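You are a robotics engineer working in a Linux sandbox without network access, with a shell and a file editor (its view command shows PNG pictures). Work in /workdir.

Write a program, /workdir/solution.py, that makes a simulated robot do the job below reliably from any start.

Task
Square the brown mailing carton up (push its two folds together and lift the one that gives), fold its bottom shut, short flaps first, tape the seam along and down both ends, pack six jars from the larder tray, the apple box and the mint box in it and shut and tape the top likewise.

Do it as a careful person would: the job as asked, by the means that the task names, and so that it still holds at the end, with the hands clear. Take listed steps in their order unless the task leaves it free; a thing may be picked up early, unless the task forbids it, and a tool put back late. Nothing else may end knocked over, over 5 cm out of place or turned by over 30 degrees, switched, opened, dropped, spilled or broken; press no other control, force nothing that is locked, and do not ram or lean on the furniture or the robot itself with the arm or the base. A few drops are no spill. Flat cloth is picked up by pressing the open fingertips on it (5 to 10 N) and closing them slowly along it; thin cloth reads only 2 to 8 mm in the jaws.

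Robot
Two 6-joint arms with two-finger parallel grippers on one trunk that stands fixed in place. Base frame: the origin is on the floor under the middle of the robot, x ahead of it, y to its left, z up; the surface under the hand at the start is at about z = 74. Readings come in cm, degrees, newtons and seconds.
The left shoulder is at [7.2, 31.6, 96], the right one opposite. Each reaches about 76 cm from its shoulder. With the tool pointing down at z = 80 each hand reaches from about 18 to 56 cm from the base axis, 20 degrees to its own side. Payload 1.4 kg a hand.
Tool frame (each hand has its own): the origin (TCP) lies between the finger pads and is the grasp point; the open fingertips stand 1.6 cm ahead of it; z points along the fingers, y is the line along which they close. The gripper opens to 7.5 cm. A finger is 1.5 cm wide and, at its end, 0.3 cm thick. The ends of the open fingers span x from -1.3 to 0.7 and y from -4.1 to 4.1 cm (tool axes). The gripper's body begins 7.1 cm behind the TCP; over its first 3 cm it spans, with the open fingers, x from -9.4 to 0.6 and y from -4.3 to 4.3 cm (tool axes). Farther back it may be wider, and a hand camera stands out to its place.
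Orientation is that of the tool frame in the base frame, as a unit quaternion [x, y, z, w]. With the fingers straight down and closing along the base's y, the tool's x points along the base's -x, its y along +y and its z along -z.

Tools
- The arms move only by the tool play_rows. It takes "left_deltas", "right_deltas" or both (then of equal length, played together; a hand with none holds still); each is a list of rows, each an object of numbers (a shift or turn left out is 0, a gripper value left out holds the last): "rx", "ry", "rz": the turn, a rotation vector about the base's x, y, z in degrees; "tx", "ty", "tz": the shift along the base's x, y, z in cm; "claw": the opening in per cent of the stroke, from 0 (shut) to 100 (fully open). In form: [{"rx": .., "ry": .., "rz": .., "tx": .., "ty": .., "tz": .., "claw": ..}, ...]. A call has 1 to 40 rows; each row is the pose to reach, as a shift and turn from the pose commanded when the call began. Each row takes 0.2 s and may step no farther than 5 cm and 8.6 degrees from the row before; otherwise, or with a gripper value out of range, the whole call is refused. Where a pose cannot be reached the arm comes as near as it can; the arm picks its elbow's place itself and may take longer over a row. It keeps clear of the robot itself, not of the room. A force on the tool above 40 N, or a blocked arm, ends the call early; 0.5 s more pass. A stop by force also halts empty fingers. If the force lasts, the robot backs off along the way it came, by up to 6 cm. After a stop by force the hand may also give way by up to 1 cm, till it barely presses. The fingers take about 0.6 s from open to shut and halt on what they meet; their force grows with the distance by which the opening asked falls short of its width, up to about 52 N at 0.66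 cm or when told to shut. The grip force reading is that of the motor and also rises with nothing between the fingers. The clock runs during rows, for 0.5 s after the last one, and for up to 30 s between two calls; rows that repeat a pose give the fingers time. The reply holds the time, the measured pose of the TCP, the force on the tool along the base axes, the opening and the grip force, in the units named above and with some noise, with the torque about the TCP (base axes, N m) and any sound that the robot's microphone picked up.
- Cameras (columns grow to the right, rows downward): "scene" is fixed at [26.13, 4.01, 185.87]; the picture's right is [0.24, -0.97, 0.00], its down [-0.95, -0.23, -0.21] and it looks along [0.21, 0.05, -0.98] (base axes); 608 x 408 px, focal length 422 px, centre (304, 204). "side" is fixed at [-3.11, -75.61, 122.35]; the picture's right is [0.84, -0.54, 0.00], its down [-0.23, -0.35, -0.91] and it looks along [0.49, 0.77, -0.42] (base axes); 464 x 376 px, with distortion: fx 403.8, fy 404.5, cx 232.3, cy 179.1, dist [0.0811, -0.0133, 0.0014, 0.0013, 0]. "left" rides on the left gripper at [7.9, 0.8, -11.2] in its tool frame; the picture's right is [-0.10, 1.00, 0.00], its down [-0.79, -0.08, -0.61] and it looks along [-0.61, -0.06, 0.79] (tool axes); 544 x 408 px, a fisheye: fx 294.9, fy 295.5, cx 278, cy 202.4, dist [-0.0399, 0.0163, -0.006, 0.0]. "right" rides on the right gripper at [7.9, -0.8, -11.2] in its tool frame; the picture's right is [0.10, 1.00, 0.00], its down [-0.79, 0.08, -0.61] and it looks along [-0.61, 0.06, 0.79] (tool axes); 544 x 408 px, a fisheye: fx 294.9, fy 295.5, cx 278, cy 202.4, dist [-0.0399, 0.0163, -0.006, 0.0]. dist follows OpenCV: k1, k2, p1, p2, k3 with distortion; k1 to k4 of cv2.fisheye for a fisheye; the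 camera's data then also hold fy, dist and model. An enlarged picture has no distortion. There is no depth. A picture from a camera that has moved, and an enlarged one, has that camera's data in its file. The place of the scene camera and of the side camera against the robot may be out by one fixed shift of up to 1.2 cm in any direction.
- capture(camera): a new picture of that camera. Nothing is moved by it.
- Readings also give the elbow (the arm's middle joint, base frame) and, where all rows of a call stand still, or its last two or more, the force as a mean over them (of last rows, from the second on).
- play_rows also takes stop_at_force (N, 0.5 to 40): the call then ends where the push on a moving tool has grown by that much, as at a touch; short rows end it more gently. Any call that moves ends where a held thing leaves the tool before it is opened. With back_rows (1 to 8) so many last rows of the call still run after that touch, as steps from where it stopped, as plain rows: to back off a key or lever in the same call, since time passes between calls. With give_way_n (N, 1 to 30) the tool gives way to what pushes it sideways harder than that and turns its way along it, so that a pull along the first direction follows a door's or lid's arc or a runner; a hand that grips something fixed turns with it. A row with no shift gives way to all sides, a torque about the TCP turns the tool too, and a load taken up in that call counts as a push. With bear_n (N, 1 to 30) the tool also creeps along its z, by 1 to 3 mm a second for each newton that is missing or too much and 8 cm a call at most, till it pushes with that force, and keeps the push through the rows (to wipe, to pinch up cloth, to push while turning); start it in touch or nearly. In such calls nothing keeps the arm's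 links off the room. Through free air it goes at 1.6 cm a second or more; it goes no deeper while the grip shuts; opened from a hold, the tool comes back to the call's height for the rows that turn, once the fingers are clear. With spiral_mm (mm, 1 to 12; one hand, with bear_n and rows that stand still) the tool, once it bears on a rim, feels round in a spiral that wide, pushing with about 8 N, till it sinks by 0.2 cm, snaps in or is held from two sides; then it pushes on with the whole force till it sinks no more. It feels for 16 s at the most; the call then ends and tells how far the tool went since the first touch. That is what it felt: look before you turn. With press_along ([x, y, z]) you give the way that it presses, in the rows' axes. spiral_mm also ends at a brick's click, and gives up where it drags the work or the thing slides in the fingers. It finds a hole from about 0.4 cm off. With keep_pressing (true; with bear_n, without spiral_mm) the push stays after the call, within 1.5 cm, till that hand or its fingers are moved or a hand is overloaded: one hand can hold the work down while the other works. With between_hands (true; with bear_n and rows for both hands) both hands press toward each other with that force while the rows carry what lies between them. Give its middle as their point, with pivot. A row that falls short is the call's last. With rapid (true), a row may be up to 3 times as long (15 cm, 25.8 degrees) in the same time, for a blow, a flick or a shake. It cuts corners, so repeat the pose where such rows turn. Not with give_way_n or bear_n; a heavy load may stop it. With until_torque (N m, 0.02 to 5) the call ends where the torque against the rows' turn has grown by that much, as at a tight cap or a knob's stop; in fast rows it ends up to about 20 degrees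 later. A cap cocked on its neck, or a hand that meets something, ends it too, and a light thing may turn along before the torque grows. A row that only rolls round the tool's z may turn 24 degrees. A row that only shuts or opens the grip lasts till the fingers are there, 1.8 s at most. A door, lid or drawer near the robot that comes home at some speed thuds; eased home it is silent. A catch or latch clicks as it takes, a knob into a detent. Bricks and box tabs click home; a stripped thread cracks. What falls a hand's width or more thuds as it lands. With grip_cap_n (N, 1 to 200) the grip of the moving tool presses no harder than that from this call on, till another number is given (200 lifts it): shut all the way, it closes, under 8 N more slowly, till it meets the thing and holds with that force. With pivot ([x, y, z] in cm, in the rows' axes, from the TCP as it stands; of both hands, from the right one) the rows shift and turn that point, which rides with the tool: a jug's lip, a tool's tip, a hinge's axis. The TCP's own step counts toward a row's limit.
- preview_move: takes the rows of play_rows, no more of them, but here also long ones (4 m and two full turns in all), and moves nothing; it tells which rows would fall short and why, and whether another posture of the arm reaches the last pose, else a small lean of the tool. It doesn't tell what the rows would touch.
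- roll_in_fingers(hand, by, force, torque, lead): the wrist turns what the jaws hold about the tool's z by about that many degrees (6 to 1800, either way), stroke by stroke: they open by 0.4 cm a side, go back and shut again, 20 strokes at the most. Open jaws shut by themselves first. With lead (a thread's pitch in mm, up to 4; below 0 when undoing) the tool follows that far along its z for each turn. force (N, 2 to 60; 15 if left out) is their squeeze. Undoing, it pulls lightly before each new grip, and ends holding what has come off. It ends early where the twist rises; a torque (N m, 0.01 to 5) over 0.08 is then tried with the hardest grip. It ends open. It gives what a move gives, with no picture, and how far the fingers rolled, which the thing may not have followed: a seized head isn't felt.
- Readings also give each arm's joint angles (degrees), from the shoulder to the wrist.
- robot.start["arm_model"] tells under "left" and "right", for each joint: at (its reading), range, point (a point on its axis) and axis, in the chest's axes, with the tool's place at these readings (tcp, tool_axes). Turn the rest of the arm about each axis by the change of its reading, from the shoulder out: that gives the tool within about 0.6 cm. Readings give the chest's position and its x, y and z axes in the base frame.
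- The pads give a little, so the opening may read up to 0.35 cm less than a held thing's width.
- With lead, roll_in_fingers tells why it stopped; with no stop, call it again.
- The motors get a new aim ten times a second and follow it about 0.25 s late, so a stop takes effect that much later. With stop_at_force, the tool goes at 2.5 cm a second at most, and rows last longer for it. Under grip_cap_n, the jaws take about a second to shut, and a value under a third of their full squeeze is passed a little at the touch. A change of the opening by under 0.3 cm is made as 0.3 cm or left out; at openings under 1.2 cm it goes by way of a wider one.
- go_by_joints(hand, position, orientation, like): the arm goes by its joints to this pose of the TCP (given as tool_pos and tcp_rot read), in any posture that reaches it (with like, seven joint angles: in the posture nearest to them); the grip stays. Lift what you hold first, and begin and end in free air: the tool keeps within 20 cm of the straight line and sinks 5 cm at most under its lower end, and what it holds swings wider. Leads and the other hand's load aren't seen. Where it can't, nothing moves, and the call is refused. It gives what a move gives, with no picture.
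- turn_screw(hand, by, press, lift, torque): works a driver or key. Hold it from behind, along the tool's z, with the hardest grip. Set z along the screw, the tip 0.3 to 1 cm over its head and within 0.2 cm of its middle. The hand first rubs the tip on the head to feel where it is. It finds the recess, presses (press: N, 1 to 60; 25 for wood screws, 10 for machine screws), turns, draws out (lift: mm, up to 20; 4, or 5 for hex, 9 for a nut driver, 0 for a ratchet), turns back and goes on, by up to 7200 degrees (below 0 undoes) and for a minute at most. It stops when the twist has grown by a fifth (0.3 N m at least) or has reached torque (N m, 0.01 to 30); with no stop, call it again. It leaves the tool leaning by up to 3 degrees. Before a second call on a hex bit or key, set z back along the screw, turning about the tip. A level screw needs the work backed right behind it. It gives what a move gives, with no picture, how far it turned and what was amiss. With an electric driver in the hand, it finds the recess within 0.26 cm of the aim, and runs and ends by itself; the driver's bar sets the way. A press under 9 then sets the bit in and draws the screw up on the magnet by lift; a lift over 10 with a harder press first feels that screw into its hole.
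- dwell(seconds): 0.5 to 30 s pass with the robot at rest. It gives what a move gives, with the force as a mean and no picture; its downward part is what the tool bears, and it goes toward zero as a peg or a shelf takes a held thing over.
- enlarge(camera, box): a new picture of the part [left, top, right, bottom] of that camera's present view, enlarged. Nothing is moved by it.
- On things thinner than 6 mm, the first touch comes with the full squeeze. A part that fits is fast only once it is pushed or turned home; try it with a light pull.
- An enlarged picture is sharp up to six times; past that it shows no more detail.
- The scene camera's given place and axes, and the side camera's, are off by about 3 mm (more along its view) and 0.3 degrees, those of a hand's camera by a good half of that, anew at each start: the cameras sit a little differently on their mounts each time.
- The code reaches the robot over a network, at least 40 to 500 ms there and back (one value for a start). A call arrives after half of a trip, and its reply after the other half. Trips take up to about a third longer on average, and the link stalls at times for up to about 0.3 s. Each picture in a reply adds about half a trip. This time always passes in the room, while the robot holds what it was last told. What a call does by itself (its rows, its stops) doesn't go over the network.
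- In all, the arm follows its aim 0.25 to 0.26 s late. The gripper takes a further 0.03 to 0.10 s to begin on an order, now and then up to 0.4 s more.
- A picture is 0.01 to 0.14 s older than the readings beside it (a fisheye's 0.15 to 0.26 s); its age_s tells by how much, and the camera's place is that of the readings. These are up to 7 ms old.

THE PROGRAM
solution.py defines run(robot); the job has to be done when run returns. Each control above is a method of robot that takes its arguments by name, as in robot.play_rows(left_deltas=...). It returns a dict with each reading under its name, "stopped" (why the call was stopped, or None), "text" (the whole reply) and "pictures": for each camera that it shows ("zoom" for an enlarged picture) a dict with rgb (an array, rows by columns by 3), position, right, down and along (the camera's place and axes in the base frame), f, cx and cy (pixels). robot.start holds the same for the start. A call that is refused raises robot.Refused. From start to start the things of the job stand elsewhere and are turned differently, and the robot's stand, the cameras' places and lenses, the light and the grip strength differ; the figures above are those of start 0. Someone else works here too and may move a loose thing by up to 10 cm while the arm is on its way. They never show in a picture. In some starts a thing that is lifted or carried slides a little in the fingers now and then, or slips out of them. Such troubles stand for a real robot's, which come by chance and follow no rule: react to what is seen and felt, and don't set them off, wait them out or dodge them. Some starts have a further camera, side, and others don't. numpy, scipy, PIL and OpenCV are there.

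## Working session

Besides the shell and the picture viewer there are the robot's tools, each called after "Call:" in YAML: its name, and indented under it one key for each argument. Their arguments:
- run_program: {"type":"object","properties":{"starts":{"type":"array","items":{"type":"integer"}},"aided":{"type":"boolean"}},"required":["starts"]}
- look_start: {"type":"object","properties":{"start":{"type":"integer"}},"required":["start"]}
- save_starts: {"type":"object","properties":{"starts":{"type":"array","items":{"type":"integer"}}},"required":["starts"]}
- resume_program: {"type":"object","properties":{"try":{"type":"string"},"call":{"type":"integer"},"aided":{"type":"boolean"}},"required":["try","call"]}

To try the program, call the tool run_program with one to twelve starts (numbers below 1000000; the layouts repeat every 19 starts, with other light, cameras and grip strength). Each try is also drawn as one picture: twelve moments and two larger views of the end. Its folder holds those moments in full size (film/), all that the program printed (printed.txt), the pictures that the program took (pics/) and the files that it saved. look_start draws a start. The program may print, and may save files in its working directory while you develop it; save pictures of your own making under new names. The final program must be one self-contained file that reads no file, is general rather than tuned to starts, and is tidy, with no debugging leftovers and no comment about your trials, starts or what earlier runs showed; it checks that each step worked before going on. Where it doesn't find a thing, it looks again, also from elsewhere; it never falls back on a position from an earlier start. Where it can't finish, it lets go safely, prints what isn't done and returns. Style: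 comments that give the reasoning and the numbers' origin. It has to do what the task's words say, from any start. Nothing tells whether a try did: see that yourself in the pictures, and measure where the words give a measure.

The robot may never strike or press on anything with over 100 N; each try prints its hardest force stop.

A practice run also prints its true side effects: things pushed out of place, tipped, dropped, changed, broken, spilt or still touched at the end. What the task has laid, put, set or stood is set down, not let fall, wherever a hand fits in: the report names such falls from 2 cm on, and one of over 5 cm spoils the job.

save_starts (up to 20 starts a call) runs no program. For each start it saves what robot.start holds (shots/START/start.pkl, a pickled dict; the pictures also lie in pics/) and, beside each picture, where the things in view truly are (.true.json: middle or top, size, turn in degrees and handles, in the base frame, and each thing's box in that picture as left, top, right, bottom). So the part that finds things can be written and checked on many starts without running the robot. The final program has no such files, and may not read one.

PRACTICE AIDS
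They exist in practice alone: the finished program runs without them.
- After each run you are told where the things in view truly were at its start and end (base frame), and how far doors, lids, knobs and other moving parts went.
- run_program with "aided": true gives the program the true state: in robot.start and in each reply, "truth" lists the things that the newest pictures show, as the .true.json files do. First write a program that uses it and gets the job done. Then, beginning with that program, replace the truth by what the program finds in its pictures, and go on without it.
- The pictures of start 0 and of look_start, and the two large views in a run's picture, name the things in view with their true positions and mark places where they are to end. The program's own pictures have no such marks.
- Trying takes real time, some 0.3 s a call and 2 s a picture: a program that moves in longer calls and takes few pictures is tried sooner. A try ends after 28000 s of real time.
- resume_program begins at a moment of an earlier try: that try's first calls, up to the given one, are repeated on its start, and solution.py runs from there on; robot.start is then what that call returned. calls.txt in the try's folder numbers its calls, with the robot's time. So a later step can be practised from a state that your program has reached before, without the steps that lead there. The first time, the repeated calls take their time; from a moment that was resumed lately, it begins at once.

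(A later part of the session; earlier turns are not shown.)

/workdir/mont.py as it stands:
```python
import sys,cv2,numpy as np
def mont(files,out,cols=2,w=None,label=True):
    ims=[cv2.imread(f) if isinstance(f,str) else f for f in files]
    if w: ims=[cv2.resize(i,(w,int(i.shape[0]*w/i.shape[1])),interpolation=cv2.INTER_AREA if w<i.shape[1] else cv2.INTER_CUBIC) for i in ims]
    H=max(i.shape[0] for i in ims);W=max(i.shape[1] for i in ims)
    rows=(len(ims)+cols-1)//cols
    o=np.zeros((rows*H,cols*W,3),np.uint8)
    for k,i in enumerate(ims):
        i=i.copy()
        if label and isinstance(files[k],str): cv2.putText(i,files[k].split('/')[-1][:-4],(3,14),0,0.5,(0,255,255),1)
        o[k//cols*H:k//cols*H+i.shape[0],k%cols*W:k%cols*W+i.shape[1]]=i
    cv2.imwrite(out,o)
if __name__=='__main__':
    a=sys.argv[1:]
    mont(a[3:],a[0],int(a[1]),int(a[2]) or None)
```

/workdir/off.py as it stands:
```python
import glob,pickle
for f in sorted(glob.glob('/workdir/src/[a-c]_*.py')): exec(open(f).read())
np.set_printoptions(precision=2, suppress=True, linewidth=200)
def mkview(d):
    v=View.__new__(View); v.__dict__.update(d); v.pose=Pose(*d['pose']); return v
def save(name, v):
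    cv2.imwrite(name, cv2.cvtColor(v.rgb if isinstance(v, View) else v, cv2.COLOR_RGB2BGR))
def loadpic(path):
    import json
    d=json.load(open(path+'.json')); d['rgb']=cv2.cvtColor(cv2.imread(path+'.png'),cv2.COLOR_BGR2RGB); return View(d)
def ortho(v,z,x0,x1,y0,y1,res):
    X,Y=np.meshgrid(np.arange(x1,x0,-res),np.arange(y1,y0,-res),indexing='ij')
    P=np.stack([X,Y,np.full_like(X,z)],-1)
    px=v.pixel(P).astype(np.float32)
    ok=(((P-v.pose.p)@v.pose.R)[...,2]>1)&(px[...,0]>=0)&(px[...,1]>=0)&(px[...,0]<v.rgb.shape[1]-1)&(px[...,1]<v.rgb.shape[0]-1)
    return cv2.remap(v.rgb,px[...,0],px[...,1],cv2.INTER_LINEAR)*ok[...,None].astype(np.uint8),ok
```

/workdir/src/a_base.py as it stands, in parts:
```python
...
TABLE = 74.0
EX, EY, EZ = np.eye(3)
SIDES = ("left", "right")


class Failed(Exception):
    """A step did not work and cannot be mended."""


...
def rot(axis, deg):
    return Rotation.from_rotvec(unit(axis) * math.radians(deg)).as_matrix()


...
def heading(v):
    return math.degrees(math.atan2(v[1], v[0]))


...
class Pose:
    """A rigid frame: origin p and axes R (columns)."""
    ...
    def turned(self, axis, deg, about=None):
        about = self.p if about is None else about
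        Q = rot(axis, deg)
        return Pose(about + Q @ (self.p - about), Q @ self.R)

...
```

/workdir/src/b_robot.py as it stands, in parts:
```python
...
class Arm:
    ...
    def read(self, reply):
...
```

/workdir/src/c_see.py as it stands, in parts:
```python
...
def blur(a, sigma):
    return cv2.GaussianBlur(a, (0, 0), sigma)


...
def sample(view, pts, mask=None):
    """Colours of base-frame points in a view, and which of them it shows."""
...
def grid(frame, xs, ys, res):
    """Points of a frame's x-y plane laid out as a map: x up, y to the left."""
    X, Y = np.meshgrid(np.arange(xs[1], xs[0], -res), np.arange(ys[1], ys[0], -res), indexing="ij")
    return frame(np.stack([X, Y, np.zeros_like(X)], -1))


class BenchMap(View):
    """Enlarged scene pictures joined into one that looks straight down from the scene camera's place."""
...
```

Call:
run_program:
  starts: [19,20,21,22,27,28,29,32]
  aided: true

```text
start 19: the program ran to its end; ended at 6 s after 6 calls; force stops 0; side effects: none; picture: runs/005_start19/film.png
truly, at the start (base frame, cm): brown mailing carton middle [41.0, 13.6, 74.2], turned -87.0 degrees; jar middle [36.6, 40.7, 77.7], turned -99.0 degrees; brown mailing carton inside top [36.8, 13.4, 81.8], turned -87.0 degrees; jar middle [44.5, 32.3, 77.7], turned -99.0 degrees; jar middle [52.4, 40.7, 77.7], turned -90.0 degrees; jar middle [44.5, 40.7, 77.7], turned -81.0 degrees; jar middle [52.4, 32.3, 77.7], turned -81.0 degrees; jar middle [36.6, 32.3, 77.7], turned -90.0 degrees; apple box middle [39.9, -38.1, 77.6], turned -88.0 degrees; mint box middle [54.3, -39.4, 77.6], turned -67.0 degrees; brown mailing carton back bottom flap middle [33.2, -1.8, 75.1], turned to 0.0 degrees (shut 90.0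, open 0.0); brown mailing carton right bottom flap middle [33.7, -5.3, 74.4], turned to -0.0 degrees (shut 90.0, open 0.0); brown mailing carton front bottom flap middle [32.4, 13.2, 74.2], turned to 0.0 degrees (shut 90.0, open 0.0); brown mailing carton back wall middle [41.8, -1.3, 75.1], turned to 178.0 degrees (shut 90.0, open 0.0); brown mailing carton left bottom flap middle [32.6, 16.7, 74.8], turned to 0.0 degrees (shut 90.0, open 0.0); brown mailing carton right wall middle [42.0, -4.9, 74.4], turned to 2.0 degrees (shut 90.0, open 0.0)
truly, at the end (base frame, cm): brown mailing carton middle [41.0, 13.6, 74.2], turned -87.0 degrees; jar middle [36.6, 40.7, 77.7], turned -99.0 degrees; brown mailing carton inside top [36.8, 13.4, 81.8], turned -87.0 degrees; jar middle [44.5, 32.3, 77.7], turned -99.0 degrees; jar middle [52.4, 40.7, 77.7], turned -90.0 degrees; jar middle [44.5, 40.7, 77.7], turned -81.0 degrees; jar middle [52.4, 32.3, 77.7], turned -81.0 degrees; jar middle [36.6, 32.3, 77.7], turned -90.0 degrees; apple box middle [39.9, -38.1, 77.6], turned -88.0 degrees; mint box middle [54.3, -39.4, 77.6], turned -67.0 degrees; larder tray middle [44.5, 36.5, 74.7], turned -90.0 degrees
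truly, parts that move: brown mailing carton back bottom flap turns from 90 (shut) to 0 (open) degrees: 0 at the start, 0 to 0 on the way, 0 at the end; brown mailing carton right bottom flap turns from 90 (shut) to 0 (open) degrees: -0 at the start, -0 to -0 on the way, -0 at the end; brown mailing carton front bottom flap turns from 90 (shut) to 0 (open) degrees: 0 at the start, 0 to 0 on the way, 0 at the end; brown mailing carton back wall turns from 90 (shut) to 0 (open) degrees: 178 at the start, 178 to 178 on the way, 178 at the end; brown mailing carton left bottom flap turns from 90 (shut) to 0 (open) degrees: 0 at the start, 0 to 0 on the way, 0 at the end; brown mailing carton right wall turns from 90 (shut) to 0 (open) degrees: 2 at the start, 2 to 2 on the way, 2 at the end

start 20: the program ran to its end; ended at 4 s after 8 calls; force stops 0; side effects: none; picture: runs/005_start20/film.png
truly, at the start (base frame, cm): brown mailing carton middle [49.0, -10.9, 74.2], turned -113.0 degrees; jar middle [46.6, 17.3, 77.7], turned -90.0 degrees; brown mailing carton inside top [45.1, -9.3, 81.9], turned -113.0 degrees; jar middle [62.4, 17.3, 77.7], turned -81.0 degrees; jar middle [62.4, 25.7, 77.7], turned -90.0 degrees; jar middle [46.6, 25.7, 77.7], turned -99.0 degrees; jar middle [54.5, 25.7, 77.7], turned -81.0 degrees; jar middle [54.5, 17.3, 77.7], turned -99.0 degrees; apple box middle [48.6, -54.3, 77.6], turned -89.0 degrees; mint box middle [64.2, -55.4, 77.6], turned -102.0 degrees; brown mailing carton back bottom flap middle [35.2, -21.4, 75.1], turned to 0.0 degrees (shut 90.0, open 0.0); brown mailing carton right bottom flap middle [34.2, -24.8, 74.4], turned to -0.0 degrees (shut 90.0, open 0.0); brown mailing carton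 back wall middle [43.2, -24.8, 75.1], turned to 178.0 degrees (shut 90.0, open 0.0); brown mailing carton front bottom flap middle [41.0, -7.6, 74.2], turned to 0.0 degrees (shut 90.0, open 0.0); brown mailing carton right wall middle [41.8, -28.0, 74.4], turned to 2.0 degrees (shut 90.0, open 0.0); brown mailing carton left bottom flap middle [42.7, -4.5, 74.9], turned to 0.0 degrees (shut 90.0, open 0.0)
truly, at the end (base frame, cm): brown mailing carton middle [49.0, -10.9, 74.2], turned -113.0 degrees; jar middle [46.6, 17.3, 77.7], turned -90.0 degrees; brown mailing carton inside top [45.1, -9.3, 81.9], turned -113.0 degrees; jar middle [62.4, 17.3, 77.7], turned -81.0 degrees; jar middle [62.4, 25.7, 77.7], turned -90.0 degrees; jar middle [46.6, 25.7, 77.7], turned -99.0 degrees; jar middle [54.5, 25.7, 77.7], turned -81.0 degrees; jar middle [54.5, 17.3, 77.7], turned -99.0 degrees; apple box middle [48.6, -54.3, 77.6], turned -89.0 degrees; mint box middle [64.2, -55.4, 77.6], turned -102.0 degrees; brown mailing carton right bottom flap middle [34.2, -24.8, 74.4], turned to -0.0 degrees (shut 90.0, open 0.0)
truly, parts that move: brown mailing carton back bottom flap turns from 90 (shut) to 0 (open) degrees: 0 at the start, 0 to 0 on the way, 0 at the end; brown mailing carton right bottom flap turns from 90 (shut) to 0 (open) degrees: -0 at the start, -0 to -0 on the way, -0 at the end; brown mailing carton back wall turns from 90 (shut) to 0 (open) degrees: 178 at the start, 178 to 178 on the way, 178 at the end; brown mailing carton front bottom flap turns from 90 (shut) to 0 (open) degrees: 0 at the start, 0 to 0 on the way, 0 at the end; brown mailing carton right wall turns from 90 (shut) to 0 (open) degrees: 2 at the start, 2 to 2 on the way, 2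 at the end; brown mailing carton left bottom flap turns from 90 (shut) to 0 (open) degrees: 0 at the start, 0 to 0 on the way, 0 at the end

start 21: the program ran to its end; ended at 7 s after 8 calls; force stops 0; side effects: none; picture: runs/005_start21/film.png
truly, at the start (base frame, cm): brown mailing carton middle [42.4, 0.3, 74.2], turned -110.0 degrees; jar middle [57.4, 30.7, 77.7], turned -90.0 degrees; brown mailing carton inside top [38.4, 1.7, 81.8], turned -110.0 degrees; jar middle [57.4, 22.3, 77.7], turned -81.0 degrees; jar middle [49.5, 30.7, 77.7], turned -81.0 degrees; jar middle [49.5, 22.3, 77.7], turned -99.0 degrees; jar middle [41.6, 30.7, 77.7], turned -99.0 degrees; jar middle [41.6, 22.3, 77.7], turned -90.0 degrees; apple box middle [43.8, -51.7, 77.6], turned -102.0 degrees; mint box middle [56.1, -49.3, 77.6], turned -58.0 degrees; brown mailing carton back bottom flap middle [29.1, -10.8, 75.1], turned to 0.0 degrees (shut 90.0, open 0.0); brown mailing carton back wall middle [37.2, -13.8, 75.1], turned to 178.0 degrees (shut 90.0, open 0.0); brown mailing carton right bottom flap middle [28.2, -14.2, 74.4], turned to -0.0 degrees (shut 90.0, open 0.0); brown mailing carton right wall middle [35.9, -17.1, 74.4], turned to 2.0 degrees (shut 90.0, open 0.0); brown mailing carton back top flap middle [45.2, -16.8, 75.1], turned to 0.0 degrees (shut 90.0, open 0.0); brown mailing carton right top flap middle [43.7, -19.9, 74.4], turned to -0.0 degrees (shut 90.0, open 0.0)
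truly, at the end (base frame, cm): brown mailing carton middle [42.4, 0.3, 74.2], turned -110.0 degrees; jar middle [57.4, 30.7, 77.7], turned -90.0 degrees; brown mailing carton inside top [38.4, 1.7, 81.8], turned -110.0 degrees; jar middle [57.4, 22.3, 77.7], turned -81.0 degrees; jar middle [49.5, 30.7, 77.7], turned -81.0 degrees; jar middle [49.5, 22.3, 77.7], turned -99.0 degrees; jar middle [41.6, 30.7, 77.7], turned -99.0 degrees; jar middle [41.6, 22.3, 77.7], turned -90.0 degrees; apple box middle [43.8, -51.7, 77.6], turned -102.0 degrees; mint box middle [56.1, -49.3, 77.6], turned -58.0 degrees
truly, parts that move: brown mailing carton back bottom flap turns from 90 (shut) to 0 (open) degrees: 0 at the start, 0 to 0 on the way, 0 at the end; brown mailing carton back wall turns from 90 (shut) to 0 (open) degrees: 178 at the start, 178 to 178 on the way, 178 at the end; brown mailing carton right bottom flap turns from 90 (shut) to 0 (open) degrees: -0 at the start, -0 to -0 on the way, -0 at the end; brown mailing carton right wall turns from 90 (shut) to 0 (open) degrees: 2 at the start, 2 to 2 on the way, 2 at the end; brown mailing carton back top flap turns from 90 (shut) to 0 (open) degrees: 0 at the start, 0 to 0 on the way, 0 at the end; brown mailing carton right top flap turns from 90 (shut) to 0 (open) degrees: -0 at the start, -0 to -0 on the way, -0 at the end

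start 22: the program ran to its end; ended at 5 s after 8 calls; force stops 0; side effects: none; picture: runs/005_start22/film.png
truly, at the start (base frame, cm): brown mailing carton middle [42.4, 1.3, 74.2], turned -78.0 degrees; jar middle [57.4, 30.7, 77.7], turned -90.0 degrees; brown mailing carton inside top [38.3, 0.4, 81.8], turned -78.0 degrees; jar middle [49.5, 22.3, 77.7], turned -99.0 degrees; jar middle [41.6, 22.3, 77.7], turned -90.0 degrees; jar middle [41.6, 30.7, 77.7], turned -99.0 degrees; jar middle [57.4, 22.3, 77.7], turned -81.0 degrees; jar middle [49.5, 30.7, 77.7], turned -81.0 degrees; apple box middle [48.5, -47.3, 77.6], turned -69.0 degrees; mint box middle [56.0, -47.6, 77.6], turned -59.0 degrees; brown mailing carton front bottom flap middle [34.0, -0.5, 74.2], turned to 0.0 degrees (shut 90.0, open 0.0); brown mailing carton left bottom flap middle [33.6, 3.1, 74.8], turned to 0.0 degrees (shut 90.0, open 0.0); brown mailing carton back bottom flap middle [37.0, -15.2, 75.1], turned to 0.0 degrees (shut 90.0, open 0.0); brown mailing carton right bottom flap middle [38.0, -18.5, 74.4], turned to -0.0 degrees (shut 90.0, open 0.0); brown mailing carton left wall middle [41.7, 4.7, 74.8], turned to 2.0 degrees (shut 90.0, open 0.0); brown mailing carton back wall middle [45.4, -13.4, 75.1], turned to 178.0 degrees (shut 90.0, open 0.0)
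truly, at the end (base frame, cm): brown mailing carton middle [42.4, 1.3, 74.2], turned -78.0 degrees; jar middle [57.4, 30.7, 77.7], turned -90.0 degrees; brown mailing carton inside top [38.3, 0.4, 81.8], turned -78.0 degrees; jar middle [49.5, 22.3, 77.7], turned -99.0 degrees; jar middle [41.6, 22.3, 77.7], turned -90.0 degrees; jar middle [41.6, 30.7, 77.7], turned -99.0 degrees; jar middle [57.4, 22.3, 77.7], turned -81.0 degrees; jar middle [49.5, 30.7, 77.7], turned -81.0 degrees; apple box middle [48.5, -47.3, 77.6], turned -69.0 degrees; mint box middle [56.0, -47.6, 77.6], turned -59.0 degrees
truly, parts that move: brown mailing carton front bottom flap turns from 90 (shut) to 0 (open) degrees: 0 at the start, 0 to 0 on the way, 0 at the end; brown mailing carton left bottom flap turns from 90 (shut) to 0 (open) degrees: 0 at the start, 0 to 0 on the way, 0 at the end; brown mailing carton back bottom flap turns from 90 (shut) to 0 (open) degrees: 0 at the start, 0 to 0 on the way, 0 at the end; brown mailing carton right bottom flap turns from 90 (shut) to 0 (open) degrees: -0 at the start, -0 to -0 on the way, -0 at the end; brown mailing carton left wall turns from 90 (shut) to 0 (open) degrees: 2 at the start, 2 to 2 on the way, 2 at the end; brown mailing carton back wall turns from 90 (shut) to 0 (open) degrees: 178 at the start, 178 to 178 on the way, 178 at the end

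start 27: the program ran to its end; ended at 4 s after 8 calls; force stops 0; side effects: none; picture: runs/005_start27/film.png
truly, at the start (base frame, cm): brown mailing carton middle [35.2, 3.1, 74.2], turned -93.0 degrees; jar middle [31.6, 30.7, 77.7], turned -99.0 degrees; brown mailing carton inside top [31.0, 3.3, 81.8], turned -93.0 degrees; jar middle [39.5, 22.3, 77.7], turned -99.0 degrees; jar middle [47.4, 30.7, 77.7], turned -90.0 degrees; jar middle [31.6, 22.3, 77.7], turned -90.0 degrees; jar middle [39.5, 30.7, 77.7], turned -81.0 degrees; jar middle [47.4, 22.3, 77.7], turned -81.0 degrees; apple box middle [36.4, -50.4, 77.6], turned -95.0 degrees; mint box middle [47.8, -47.3, 77.6], turned -88.0 degrees; brown mailing carton back bottom flap middle [25.7, -11.4, 75.1], turned to 0.0 degrees (shut 90.0, open 0.0); brown mailing carton front bottom flap middle [26.5, 3.6, 74.2], turned to 0.0 degrees (shut 90.0, open 0.0); brown mailing carton left bottom flap middle [27.1, 7.1, 74.8], turned to 0.0 degrees (shut 90.0, open 0.0); brown mailing carton back wall middle [34.3, -11.9, 75.1], turned to 178.0 degrees (shut 90.0, open 0.0); brown mailing carton right bottom flap middle [25.8, -14.9, 74.4], turned to -0.0 degrees (shut 90.0, open 0.0); brown mailing carton left wall middle [35.4, 6.6, 74.8], turned to 2.0 degrees (shut 90.0, open 0.0)
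truly, at the end (base frame, cm): brown mailing carton middle [35.2, 3.1, 74.2], turned -93.0 degrees; jar middle [31.6, 30.7, 77.7], turned -99.0 degrees; brown mailing carton inside top [31.0, 3.3, 81.8], turned -93.0 degrees; jar middle [39.5, 22.3, 77.7], turned -99.0 degrees; jar middle [47.4, 30.7, 77.7], turned -90.0 degrees; jar middle [31.6, 22.3, 77.7], turned -90.0 degrees; jar middle [39.5, 30.7, 77.7], turned -81.0 degrees; jar middle [47.4, 22.3, 77.7], turned -81.0 degrees; apple box middle [36.4, -50.4, 77.6], turned -95.0 degrees; mint box middle [47.8, -47.3, 77.6], turned -88.0 degrees; larder tray middle [39.5, 26.5, 74.7], turned -90.0 degrees
truly, parts that move: brown mailing carton back bottom flap turns from 90 (shut) to 0 (open) degrees: 0 at the start, 0 to 0 on the way, 0 at the end; brown mailing carton front bottom flap turns from 90 (shut) to 0 (open) degrees: 0 at the start, 0 to 0 on the way, 0 at the end; brown mailing carton left bottom flap turns from 90 (shut) to 0 (open) degrees: 0 at the start, 0 to 0 on the way, 0 at the end; brown mailing carton back wall turns from 90 (shut) to 0 (open) degrees: 178 at the start, 178 to 178 on the way, 178 at the end; brown mailing carton right bottom flap turns from 90 (shut) to 0 (open) degrees: -0 at the start, -0 to -0 on the way, -0 at the end; brown mailing carton left wall turns from 90 (shut) to 0 (open) degrees: 2 at the start, 2 to 2 on the way, 2 at the end

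start 28: the program ran to its end; ended at 4 s after 8 calls; force stops 0; side effects: none; picture: runs/005_start28/film.png
truly, at the start (base frame, cm): jar middle [59.5, 35.7, 77.7], turned -81.0 degrees; brown mailing carton inside top [48.2, 9.7, 81.8], turned -113.0 degrees; jar middle [67.4, 27.3, 77.7], turned -81.0 degrees; jar middle [67.4, 35.7, 77.7], turned -90.0 degrees; jar middle [51.6, 27.3, 77.7], turned -90.0 degrees; jar middle [51.6, 35.7, 77.7], turned -99.0 degrees; jar middle [59.5, 27.3, 77.7], turned -99.0 degrees; apple box middle [52.4, -44.8, 77.6], turned -84.0 degrees; mint box middle [67.8, -44.9, 77.6], turned -117.0 degrees; brown mailing carton right bottom flap middle [37.3, -5.8, 74.4], turned to -0.0 degrees (shut 90.0, open 0.0); brown mailing carton back bottom flap middle [38.3, -2.4, 75.1], turned to 0.0 degrees (shut 90.0, open 0.0); brown mailing carton back wall middle [46.3, -5.8, 75.1], turned to 178.0 degrees (shut 90.0, open 0.0); brown mailing carton front bottom flap middle [44.1, 11.4, 74.2], turned to 0.0 degrees (shut 90.0, open 0.0); brown mailing carton back top flap middle [54.2, -9.1, 75.1], turned to 0.0 degrees (shut 90.0, open 0.0); brown mailing carton left bottom flap middle [45.8, 14.5, 74.8], turned to 0.0 degrees (shut 90.0, open 0.0); brown mailing carton left wall middle [53.4, 11.3, 74.8], turned to 2.0 degrees (shut 90.0, open 0.0)
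truly, at the end (base frame, cm): jar middle [59.5, 35.7, 77.7], turned -81.0 degrees; brown mailing carton inside top [48.2, 9.7, 81.8], turned -113.0 degrees; jar middle [67.4, 27.3, 77.7], turned -81.0 degrees; jar middle [67.4, 35.7, 77.7], turned -90.0 degrees; jar middle [51.6, 27.3, 77.7], turned -90.0 degrees; jar middle [51.6, 35.7, 77.7], turned -99.0 degrees; jar middle [59.5, 27.3, 77.7], turned -99.0 degrees; apple box middle [52.4, -44.8, 77.6], turned -84.0 degrees; mint box middle [67.8, -44.9, 77.6], turned -117.0 degrees
truly, parts that move: brown mailing carton right bottom flap turns from 90 (shut) to 0 (open) degrees: -0 at the start, -0 to -0 on the way, -0 at the end; brown mailing carton back bottom flap turns from 90 (shut) to 0 (open) degrees: 0 at the start, 0 to 0 on the way, 0 at the end; brown mailing carton back wall turns from 90 (shut) to 0 (open) degrees: 178 at the start, 178 to 178 on the way, 178 at the end; brown mailing carton front bottom flap turns from 90 (shut) to 0 (open) degrees: 0 at the start, 0 to 0 on the way, 0 at the end; brown mailing carton back top flap turns from 90 (shut) to 0 (open) degrees: 0 at the start, 0 to 0 on the way, 0 at the end; brown mailing carton left bottom flap turns from 90 (shut) to 0 (open) degrees: 0 at the start, 0 to 0 on the way, 0 at the end; brown mailing carton left wall turns from 90 (shut) to 0 (open) degrees: 2 at the start, 2 to 2 on the way, 2 at the end

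start 29: the program ran to its end; ended at 6 s after 6 calls; force stops 0; side effects: none; picture: runs/005_start29/film.png
truly, at the start (base frame, cm): brown mailing carton middle [37.1, 5.1, 74.2], turned -98.0 degrees; jar middle [36.6, 27.3, 77.7], turned -90.0 degrees; brown mailing carton inside top [32.9, 5.7, 81.8], turned -98.0 degrees; jar middle [52.4, 35.7, 77.7], turned -90.0 degrees; jar middle [36.6, 35.7, 77.7], turned -99.0 degrees; jar middle [52.4, 27.3, 77.7], turned -81.0 degrees; jar middle [44.5, 35.7, 77.7], turned -81.0 degrees; jar middle [44.5, 27.3, 77.7], turned -99.0 degrees; apple box middle [38.1, -44.0, 77.6], turned -94.0 degrees; mint box middle [54.6, -44.8, 77.6], turned -81.0 degrees; brown mailing carton back bottom flap middle [26.4, -8.5, 75.1], turned to 0.0 degrees (shut 90.0, open 0.0); brown mailing carton back wall middle [34.9, -9.7, 75.1], turned to 178.0 degrees (shut 90.0, open 0.0); brown mailing carton front bottom flap middle [28.5, 6.3, 74.2], turned to 0.0 degrees (shut 90.0, open 0.0); brown mailing carton left bottom flap middle [29.4, 9.8, 74.8], turned to 0.0 degrees (shut 90.0, open 0.0); brown mailing carton left wall middle [37.6, 8.6, 74.8], turned to 2.0 degrees (shut 90.0, open 0.0); brown mailing carton back top flap middle [43.5, -10.9, 75.1], turned to 0.0 degrees (shut 90.0, open 0.0)
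truly, at the end (base frame, cm): brown mailing carton middle [37.1, 5.1, 74.2], turned -98.0 degrees; jar middle [36.6, 27.3, 77.7], turned -90.0 degrees; brown mailing carton inside top [32.9, 5.7, 81.8], turned -98.0 degrees; jar middle [52.4, 35.7, 77.7], turned -90.0 degrees; jar middle [36.6, 35.7, 77.7], turned -99.0 degrees; jar middle [52.4, 27.3, 77.7], turned -81.0 degrees; jar middle [44.5, 35.7, 77.7], turned -81.0 degrees; jar middle [44.5, 27.3, 77.7], turned -99.0 degrees; apple box middle [38.1, -44.0, 77.6], turned -94.0 degrees; mint box middle [54.6, -44.8, 77.6], turned -81.0 degrees
truly, parts that move: brown mailing carton back bottom flap turns from 90 (shut) to 0 (open) degrees: 0 at the start, 0 to 0 on the way, 0 at the end; brown mailing carton back wall turns from 90 (shut) to 0 (open) degrees: 178 at the start, 178 to 178 on the way, 178 at the end; brown mailing carton front bottom flap turns from 90 (shut) to 0 (open) degrees: 0 at the start, 0 to 0 on the way, 0 at the end; brown mailing carton left bottom flap turns from 90 (shut) to 0 (open) degrees: 0 at the start, 0 to 0 on the way, 0 at the end; brown mailing carton left wall turns from 90 (shut) to 0 (open) degrees: 2 at the start, 2 to 2 on the way, 2 at the end; brown mailing carton back top flap turns from 90 (shut) to 0 (open) degrees: 0 at the start, 0 to 0 on the way, 0 at the end

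start 32: the program ran to its end; ended at 7 s after 8 calls; force stops 0; side effects: none; picture: runs/005_start32/film.png
truly, at the start (base frame, cm): brown mailing carton middle [43.8, 6.1, 74.2], turned -67.0 degrees; jar middle [49.5, 32.3, 77.7], turned -99.0 degrees; brown mailing carton inside top [39.9, 4.4, 81.9], turned -67.0 degrees; jar middle [41.6, 32.3, 77.7], turned -90.0 degrees; jar middle [57.4, 32.3, 77.7], turned -81.0 degrees; jar middle [41.6, 40.7, 77.7], turned -99.0 degrees; jar middle [57.4, 40.7, 77.7], turned -90.0 degrees; jar middle [49.5, 40.7, 77.7], turned -81.0 degrees; apple box middle [44.9, -39.4, 77.6], turned -81.0 degrees; mint box middle [57.8, -40.6, 77.6], turned -71.0 degrees; brown mailing carton front bottom flap middle [35.8, 2.7, 74.2], turned to 0.0 degrees (shut 90.0, open 0.0); brown mailing carton left bottom flap middle [34.8, 6.1, 74.8], turned to 0.0 degrees (shut 90.0, open 0.0); brown mailing carton back bottom flap middle [41.7, -11.1, 75.1], turned to 0.3 degrees (shut 90.0, open 0.0); brown mailing carton right bottom flap middle [43.4, -14.1, 74.4], turned to -0.0 degrees (shut 90.0, open 0.0); brown mailing carton left wall middle [42.4, 9.3, 74.8], turned to 2.0 degrees (shut 90.0, open 0.0); brown mailing carton back wall middle [49.6, -7.7, 75.1], turned to 178.0 degrees (shut 90.0, open 0.0)
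truly, at the end (base frame, cm): brown mailing carton middle [43.8, 6.1, 74.2], turned -67.0 degrees; jar middle [49.5, 32.3, 77.7], turned -99.0 degrees; brown mailing carton inside top [39.9, 4.4, 81.9], turned -67.0 degrees; jar middle [41.6, 32.3, 77.7], turned -90.0 degrees; jar middle [57.4, 32.3, 77.7], turned -81.0 degrees; jar middle [41.6, 40.7, 77.7], turned -99.0 degrees; jar middle [57.4, 40.7, 77.7], turned -90.0 degrees; jar middle [49.5, 40.7, 77.7], turned -81.0 degrees; apple box middle [44.9, -39.4, 77.6], turned -81.0 degrees; mint box middle [57.8, -40.6, 77.6], turned -71.0 degrees
truly, parts that move: brown mailing carton front bottom flap turns from 90 (shut) to 0 (open) degrees: 0 at the start, 0 to 0 on the way, 0 at the end; brown mailing carton left bottom flap turns from 90 (shut) to 0 (open) degrees: 0 at the start, 0 to 0 on the way, 0 at the end; brown mailing carton back bottom flap turns from 90 (shut) to 0 (open) degrees: 0.3 at the start, 0.3 to 0.3 on the way, 0.3 at the end; brown mailing carton right bottom flap turns from 90 (shut) to 0 (open) degrees: -0 at the start, -0 to -0 on the way, -0 at the end; brown mailing carton left wall turns from 90 (shut) to 0 (open) degrees: 2 at the start, 2 to 2 on the way, 2 at the end; brown mailing carton back wall turns from 90 (shut) to 0 (open) degrees: 178 at the start, 178 to 178 on the way, 178 at the end
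```

```bash
cd /workdir
python3 - <<'E'
exec(open('/workdir/off.py').read())
from mont import mont
ims=[]
for f in sorted(glob.glob('runs/005*/data.pkl')):
    m=pickle.load(open(f,'rb'))['map']; ims.append(cv2.cvtColor(m['rgb'],cv2.COLOR_RGB2BGR))
mont(ims,'v.png',2,700)
E
```

```text
(no output)
```

View /workdir/v.png

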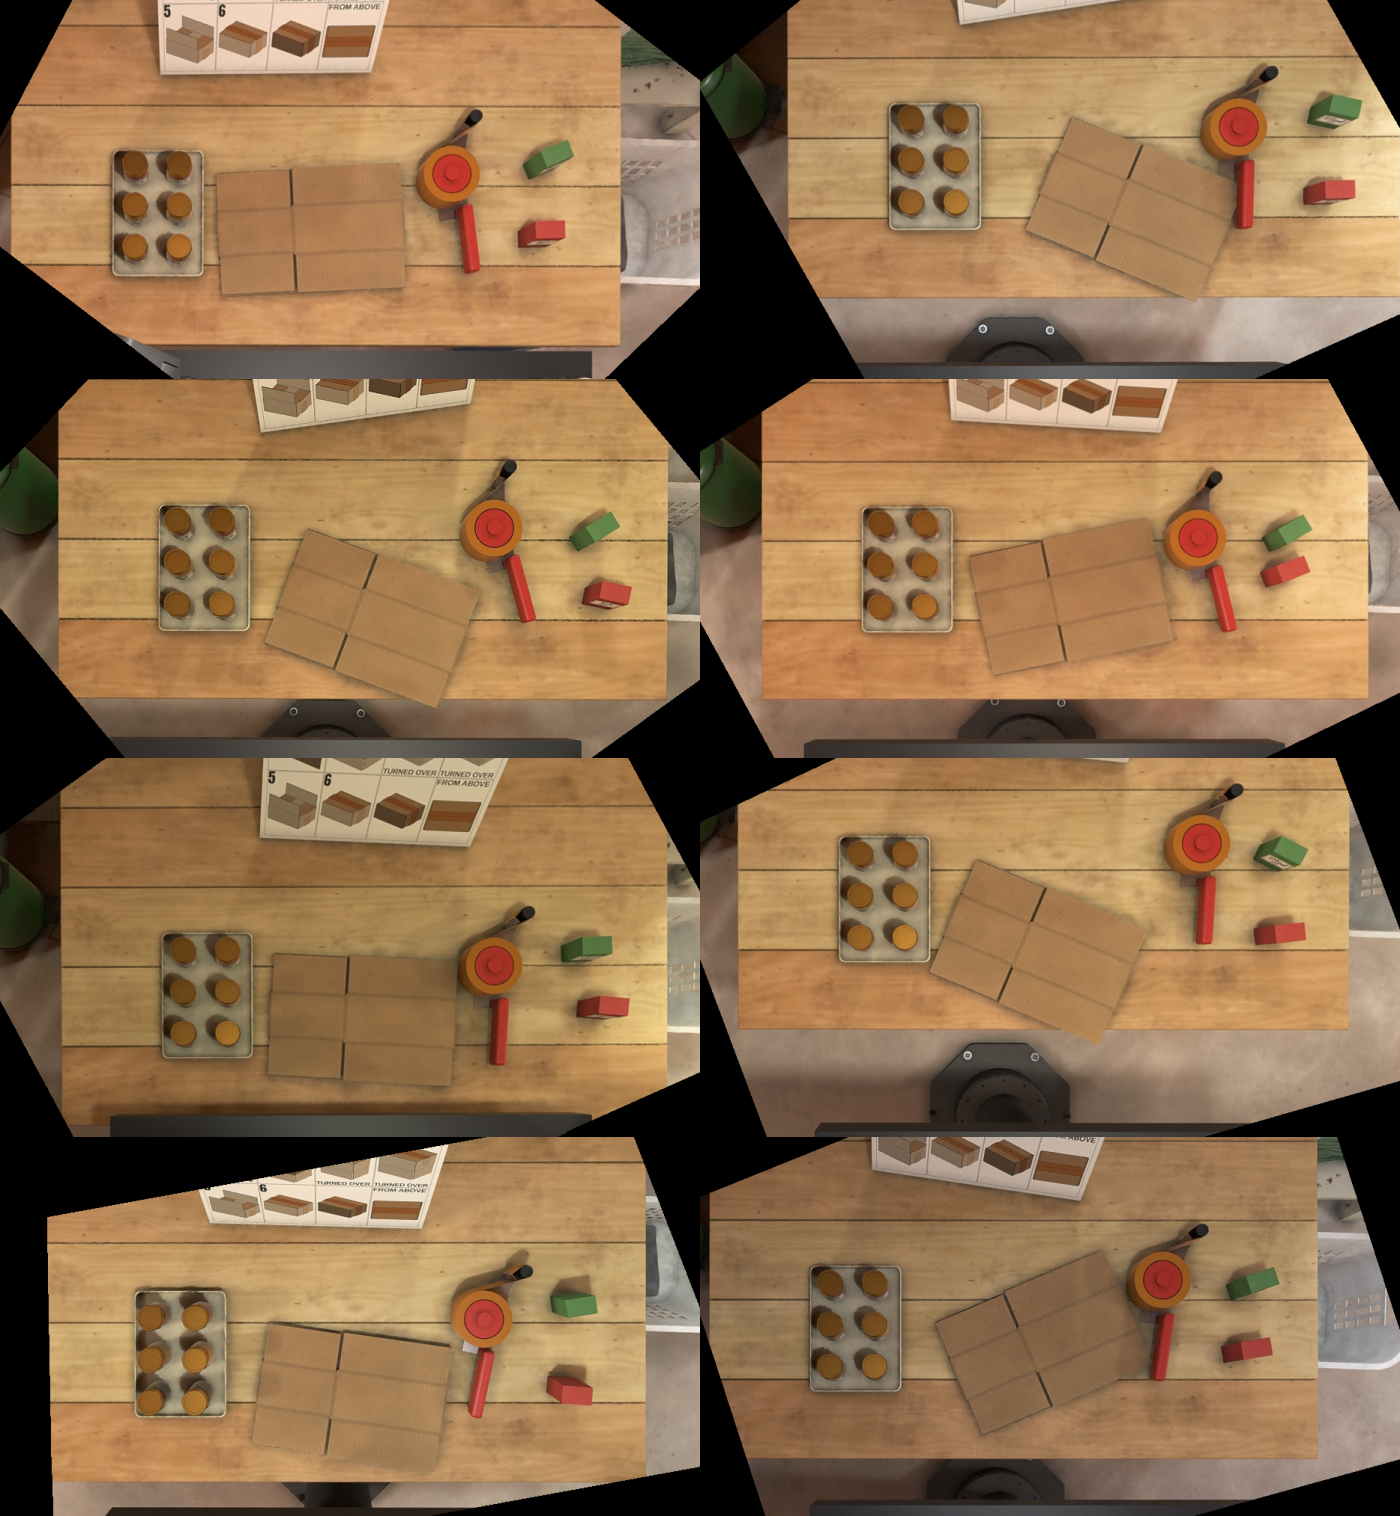

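```bash
cd /workdir; cat >> src/c_see.py <<'E'


def place(x, y, yaw, z=TABLE):
    return Pose((x, y, z), rot(EZ, yaw))


def log_colours(rgb):
    """Logarithms, so that a step between two colours is as strong in dim light as in bright."""
    return np.log(np.asarray(rgb, np.float32) + 8)


def find_flat_carton(bench):
    """The flat carton's frame (x toward its top flaps, y toward its left fold) by its outline, creases and two slots."""
    res, best = 0.2, (-np.inf, None)

    def score_map(frame, half):
        pts = grid(frame, (-half, half), (-half - 6, half + 6), res)
        img = blur(log_colours(sample(bench, pts)[0]), 0.8)
        across, along = (np.minimum(np.linalg.norm(g, axis=-1), 0.06) for g in np.gradient(img, axis=(0, 1)))
        grey = img.mean(-1)
        slot = np.clip(np.minimum(np.roll(grey, 4, 1), np.roll(grey, -4, 1)) - grey, 0, 0.4)
        crease = np.clip(np.minimum(np.roll(grey, 4, 0), np.roll(grey, -4, 0)) - grey, -0.05, 0.08)

        def line(image, x, y, dx, dy):
            mean = cv2.blur(image, (max(1, round(dy / res)), max(1, round(dx / res))))
            return ndimage.shift(mean, (x / res, y / res), order=0)

        total = 0.0
        for s in (-1, 1):
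            total = (total + np.log(0.01 + line(across, s * FLAT_WIDE / 2, 0, 0, FLAT_LONG - 2))
                     + np.log(0.01 + line(along, 0, s * FLAT_LONG / 2, FLAT_WIDE - 2, 0))
                     + np.log(0.03 + line(slot, s * 8.7, FLAT_LONG / 2 - WIDE - 0.1, 6, 0))
                     + np.log(0.07 + line(crease, s * DEEP / 2, 0, 0, FLAT_LONG - 2)))
        k = np.unravel_index(np.argmax(total), total.shape)
        return total[k], Pose(pts[k], frame.R)

    for yaw in np.arange(-40, 40.1, 2.0):
        best = max(best, score_map(place(43, 0, yaw, TABLE + 1.1), 36), key=lambda b: b[0])
    rough = best[1]
    for turn in np.arange(-1.5, 1.6, 0.5):
        best = max(best, score_map(rough.turned(EZ, turn), 16), key=lambda b: b[0])
    return place(*best[1].p[:2], heading(best[1].R[:, 0])), best[0]
E
python3 - <<'E'
import re
s=open('/workdir/src/a_base.py').read()
s=s.replace('''SIDES = ("left", "right")
''','''SIDES = ("left", "right")

# The carton, outside: long and short walls, their height, and the flaps (half a short wall).
LONG, WIDE, DEEP, FLAP, CARD = 22.0, 15.0, 9.6, 7.5, 0.35
FLAT_LONG, FLAT_WIDE = LONG + WIDE + 0.1, DEEP + 2 * FLAP + 0.2
''')
open('/workdir/src/a_base.py','w').write(s)
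E
cat >> off.py <<'E'
def mkbench(d):
    b=BenchMap.__new__(BenchMap); b.__dict__.update(d); b.pose=Pose(*d['pose']); b.points=grid(Pose((0,0,TABLE)),b.XS,b.YS,b.RES); return b
def benches():
    import json
    for f in sorted(glob.glob('/workdir/runs/005*/data.pkl'))+sorted(glob.glob('/workdir/runs/004*/data.pkl')):
        s=int(f.split('start')[1].split('/')[0]); D=pickle.load(open(f,'rb'))
        b=mkbench(D['map']) if 'map' in D else BenchMap([mkview(t) for t in D['tiles']])
        yield s,b,json.load(open(f'/workdir/shots/{s%19}/pics/000_scene.true.json'))['things']
E
python3 - <<'E'
exec(open('/workdir/off.py').read())
import time
for s,b,T in benches():
    t=time.time(); F,sc=find_flat_carton(b)
    c=T[0]; G=Pose(c['centre'],rot(EZ,c['yaw']+90))@Pose((0,-7.5,0))
    print(s,F.p-G.p,round(heading(F.R[:,0])-c['yaw']-90,1),sc,time.time()-t)
E
```

```text
19 [ 0.19  0.04 -0.2 ] 0.5 -17.362404 1.3633313179016113
20 [ 0.1  -0.52 -0.2 ] 0.5 -17.044363 1.3100128173828125
21 [ 0.35  0.75 -0.2 ] -0.5 -17.019176 1.2943739891052246
22 [ 0.09  0.13 -0.2 ] 0.0 -17.583572 1.268953561782837
27 [ 0.84  0.24 -0.2 ] 0.5 -17.286875 1.3240456581115723
28 [ 0.22 -0.33 -0.2 ] 0.5 -17.199078 1.3617675304412842
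29 [ 0.19  0.25 -0.2 ] -0.5 -17.636274 1.359440565109253
32 [-0.26  0.38 -0.2 ] 0.5 -17.237345 1.3809072971343994
12 [-0.91  0.74 -0.2 ] 0.5 -17.300692 1.3719606399536133
18 [-0.14 -0.49 -0.2 ] 0.0 -17.060884 1.3278145790100098
6 [-0.69  1.14 -0.2 ] -0.5 -17.511152 1.3561582565307617
```

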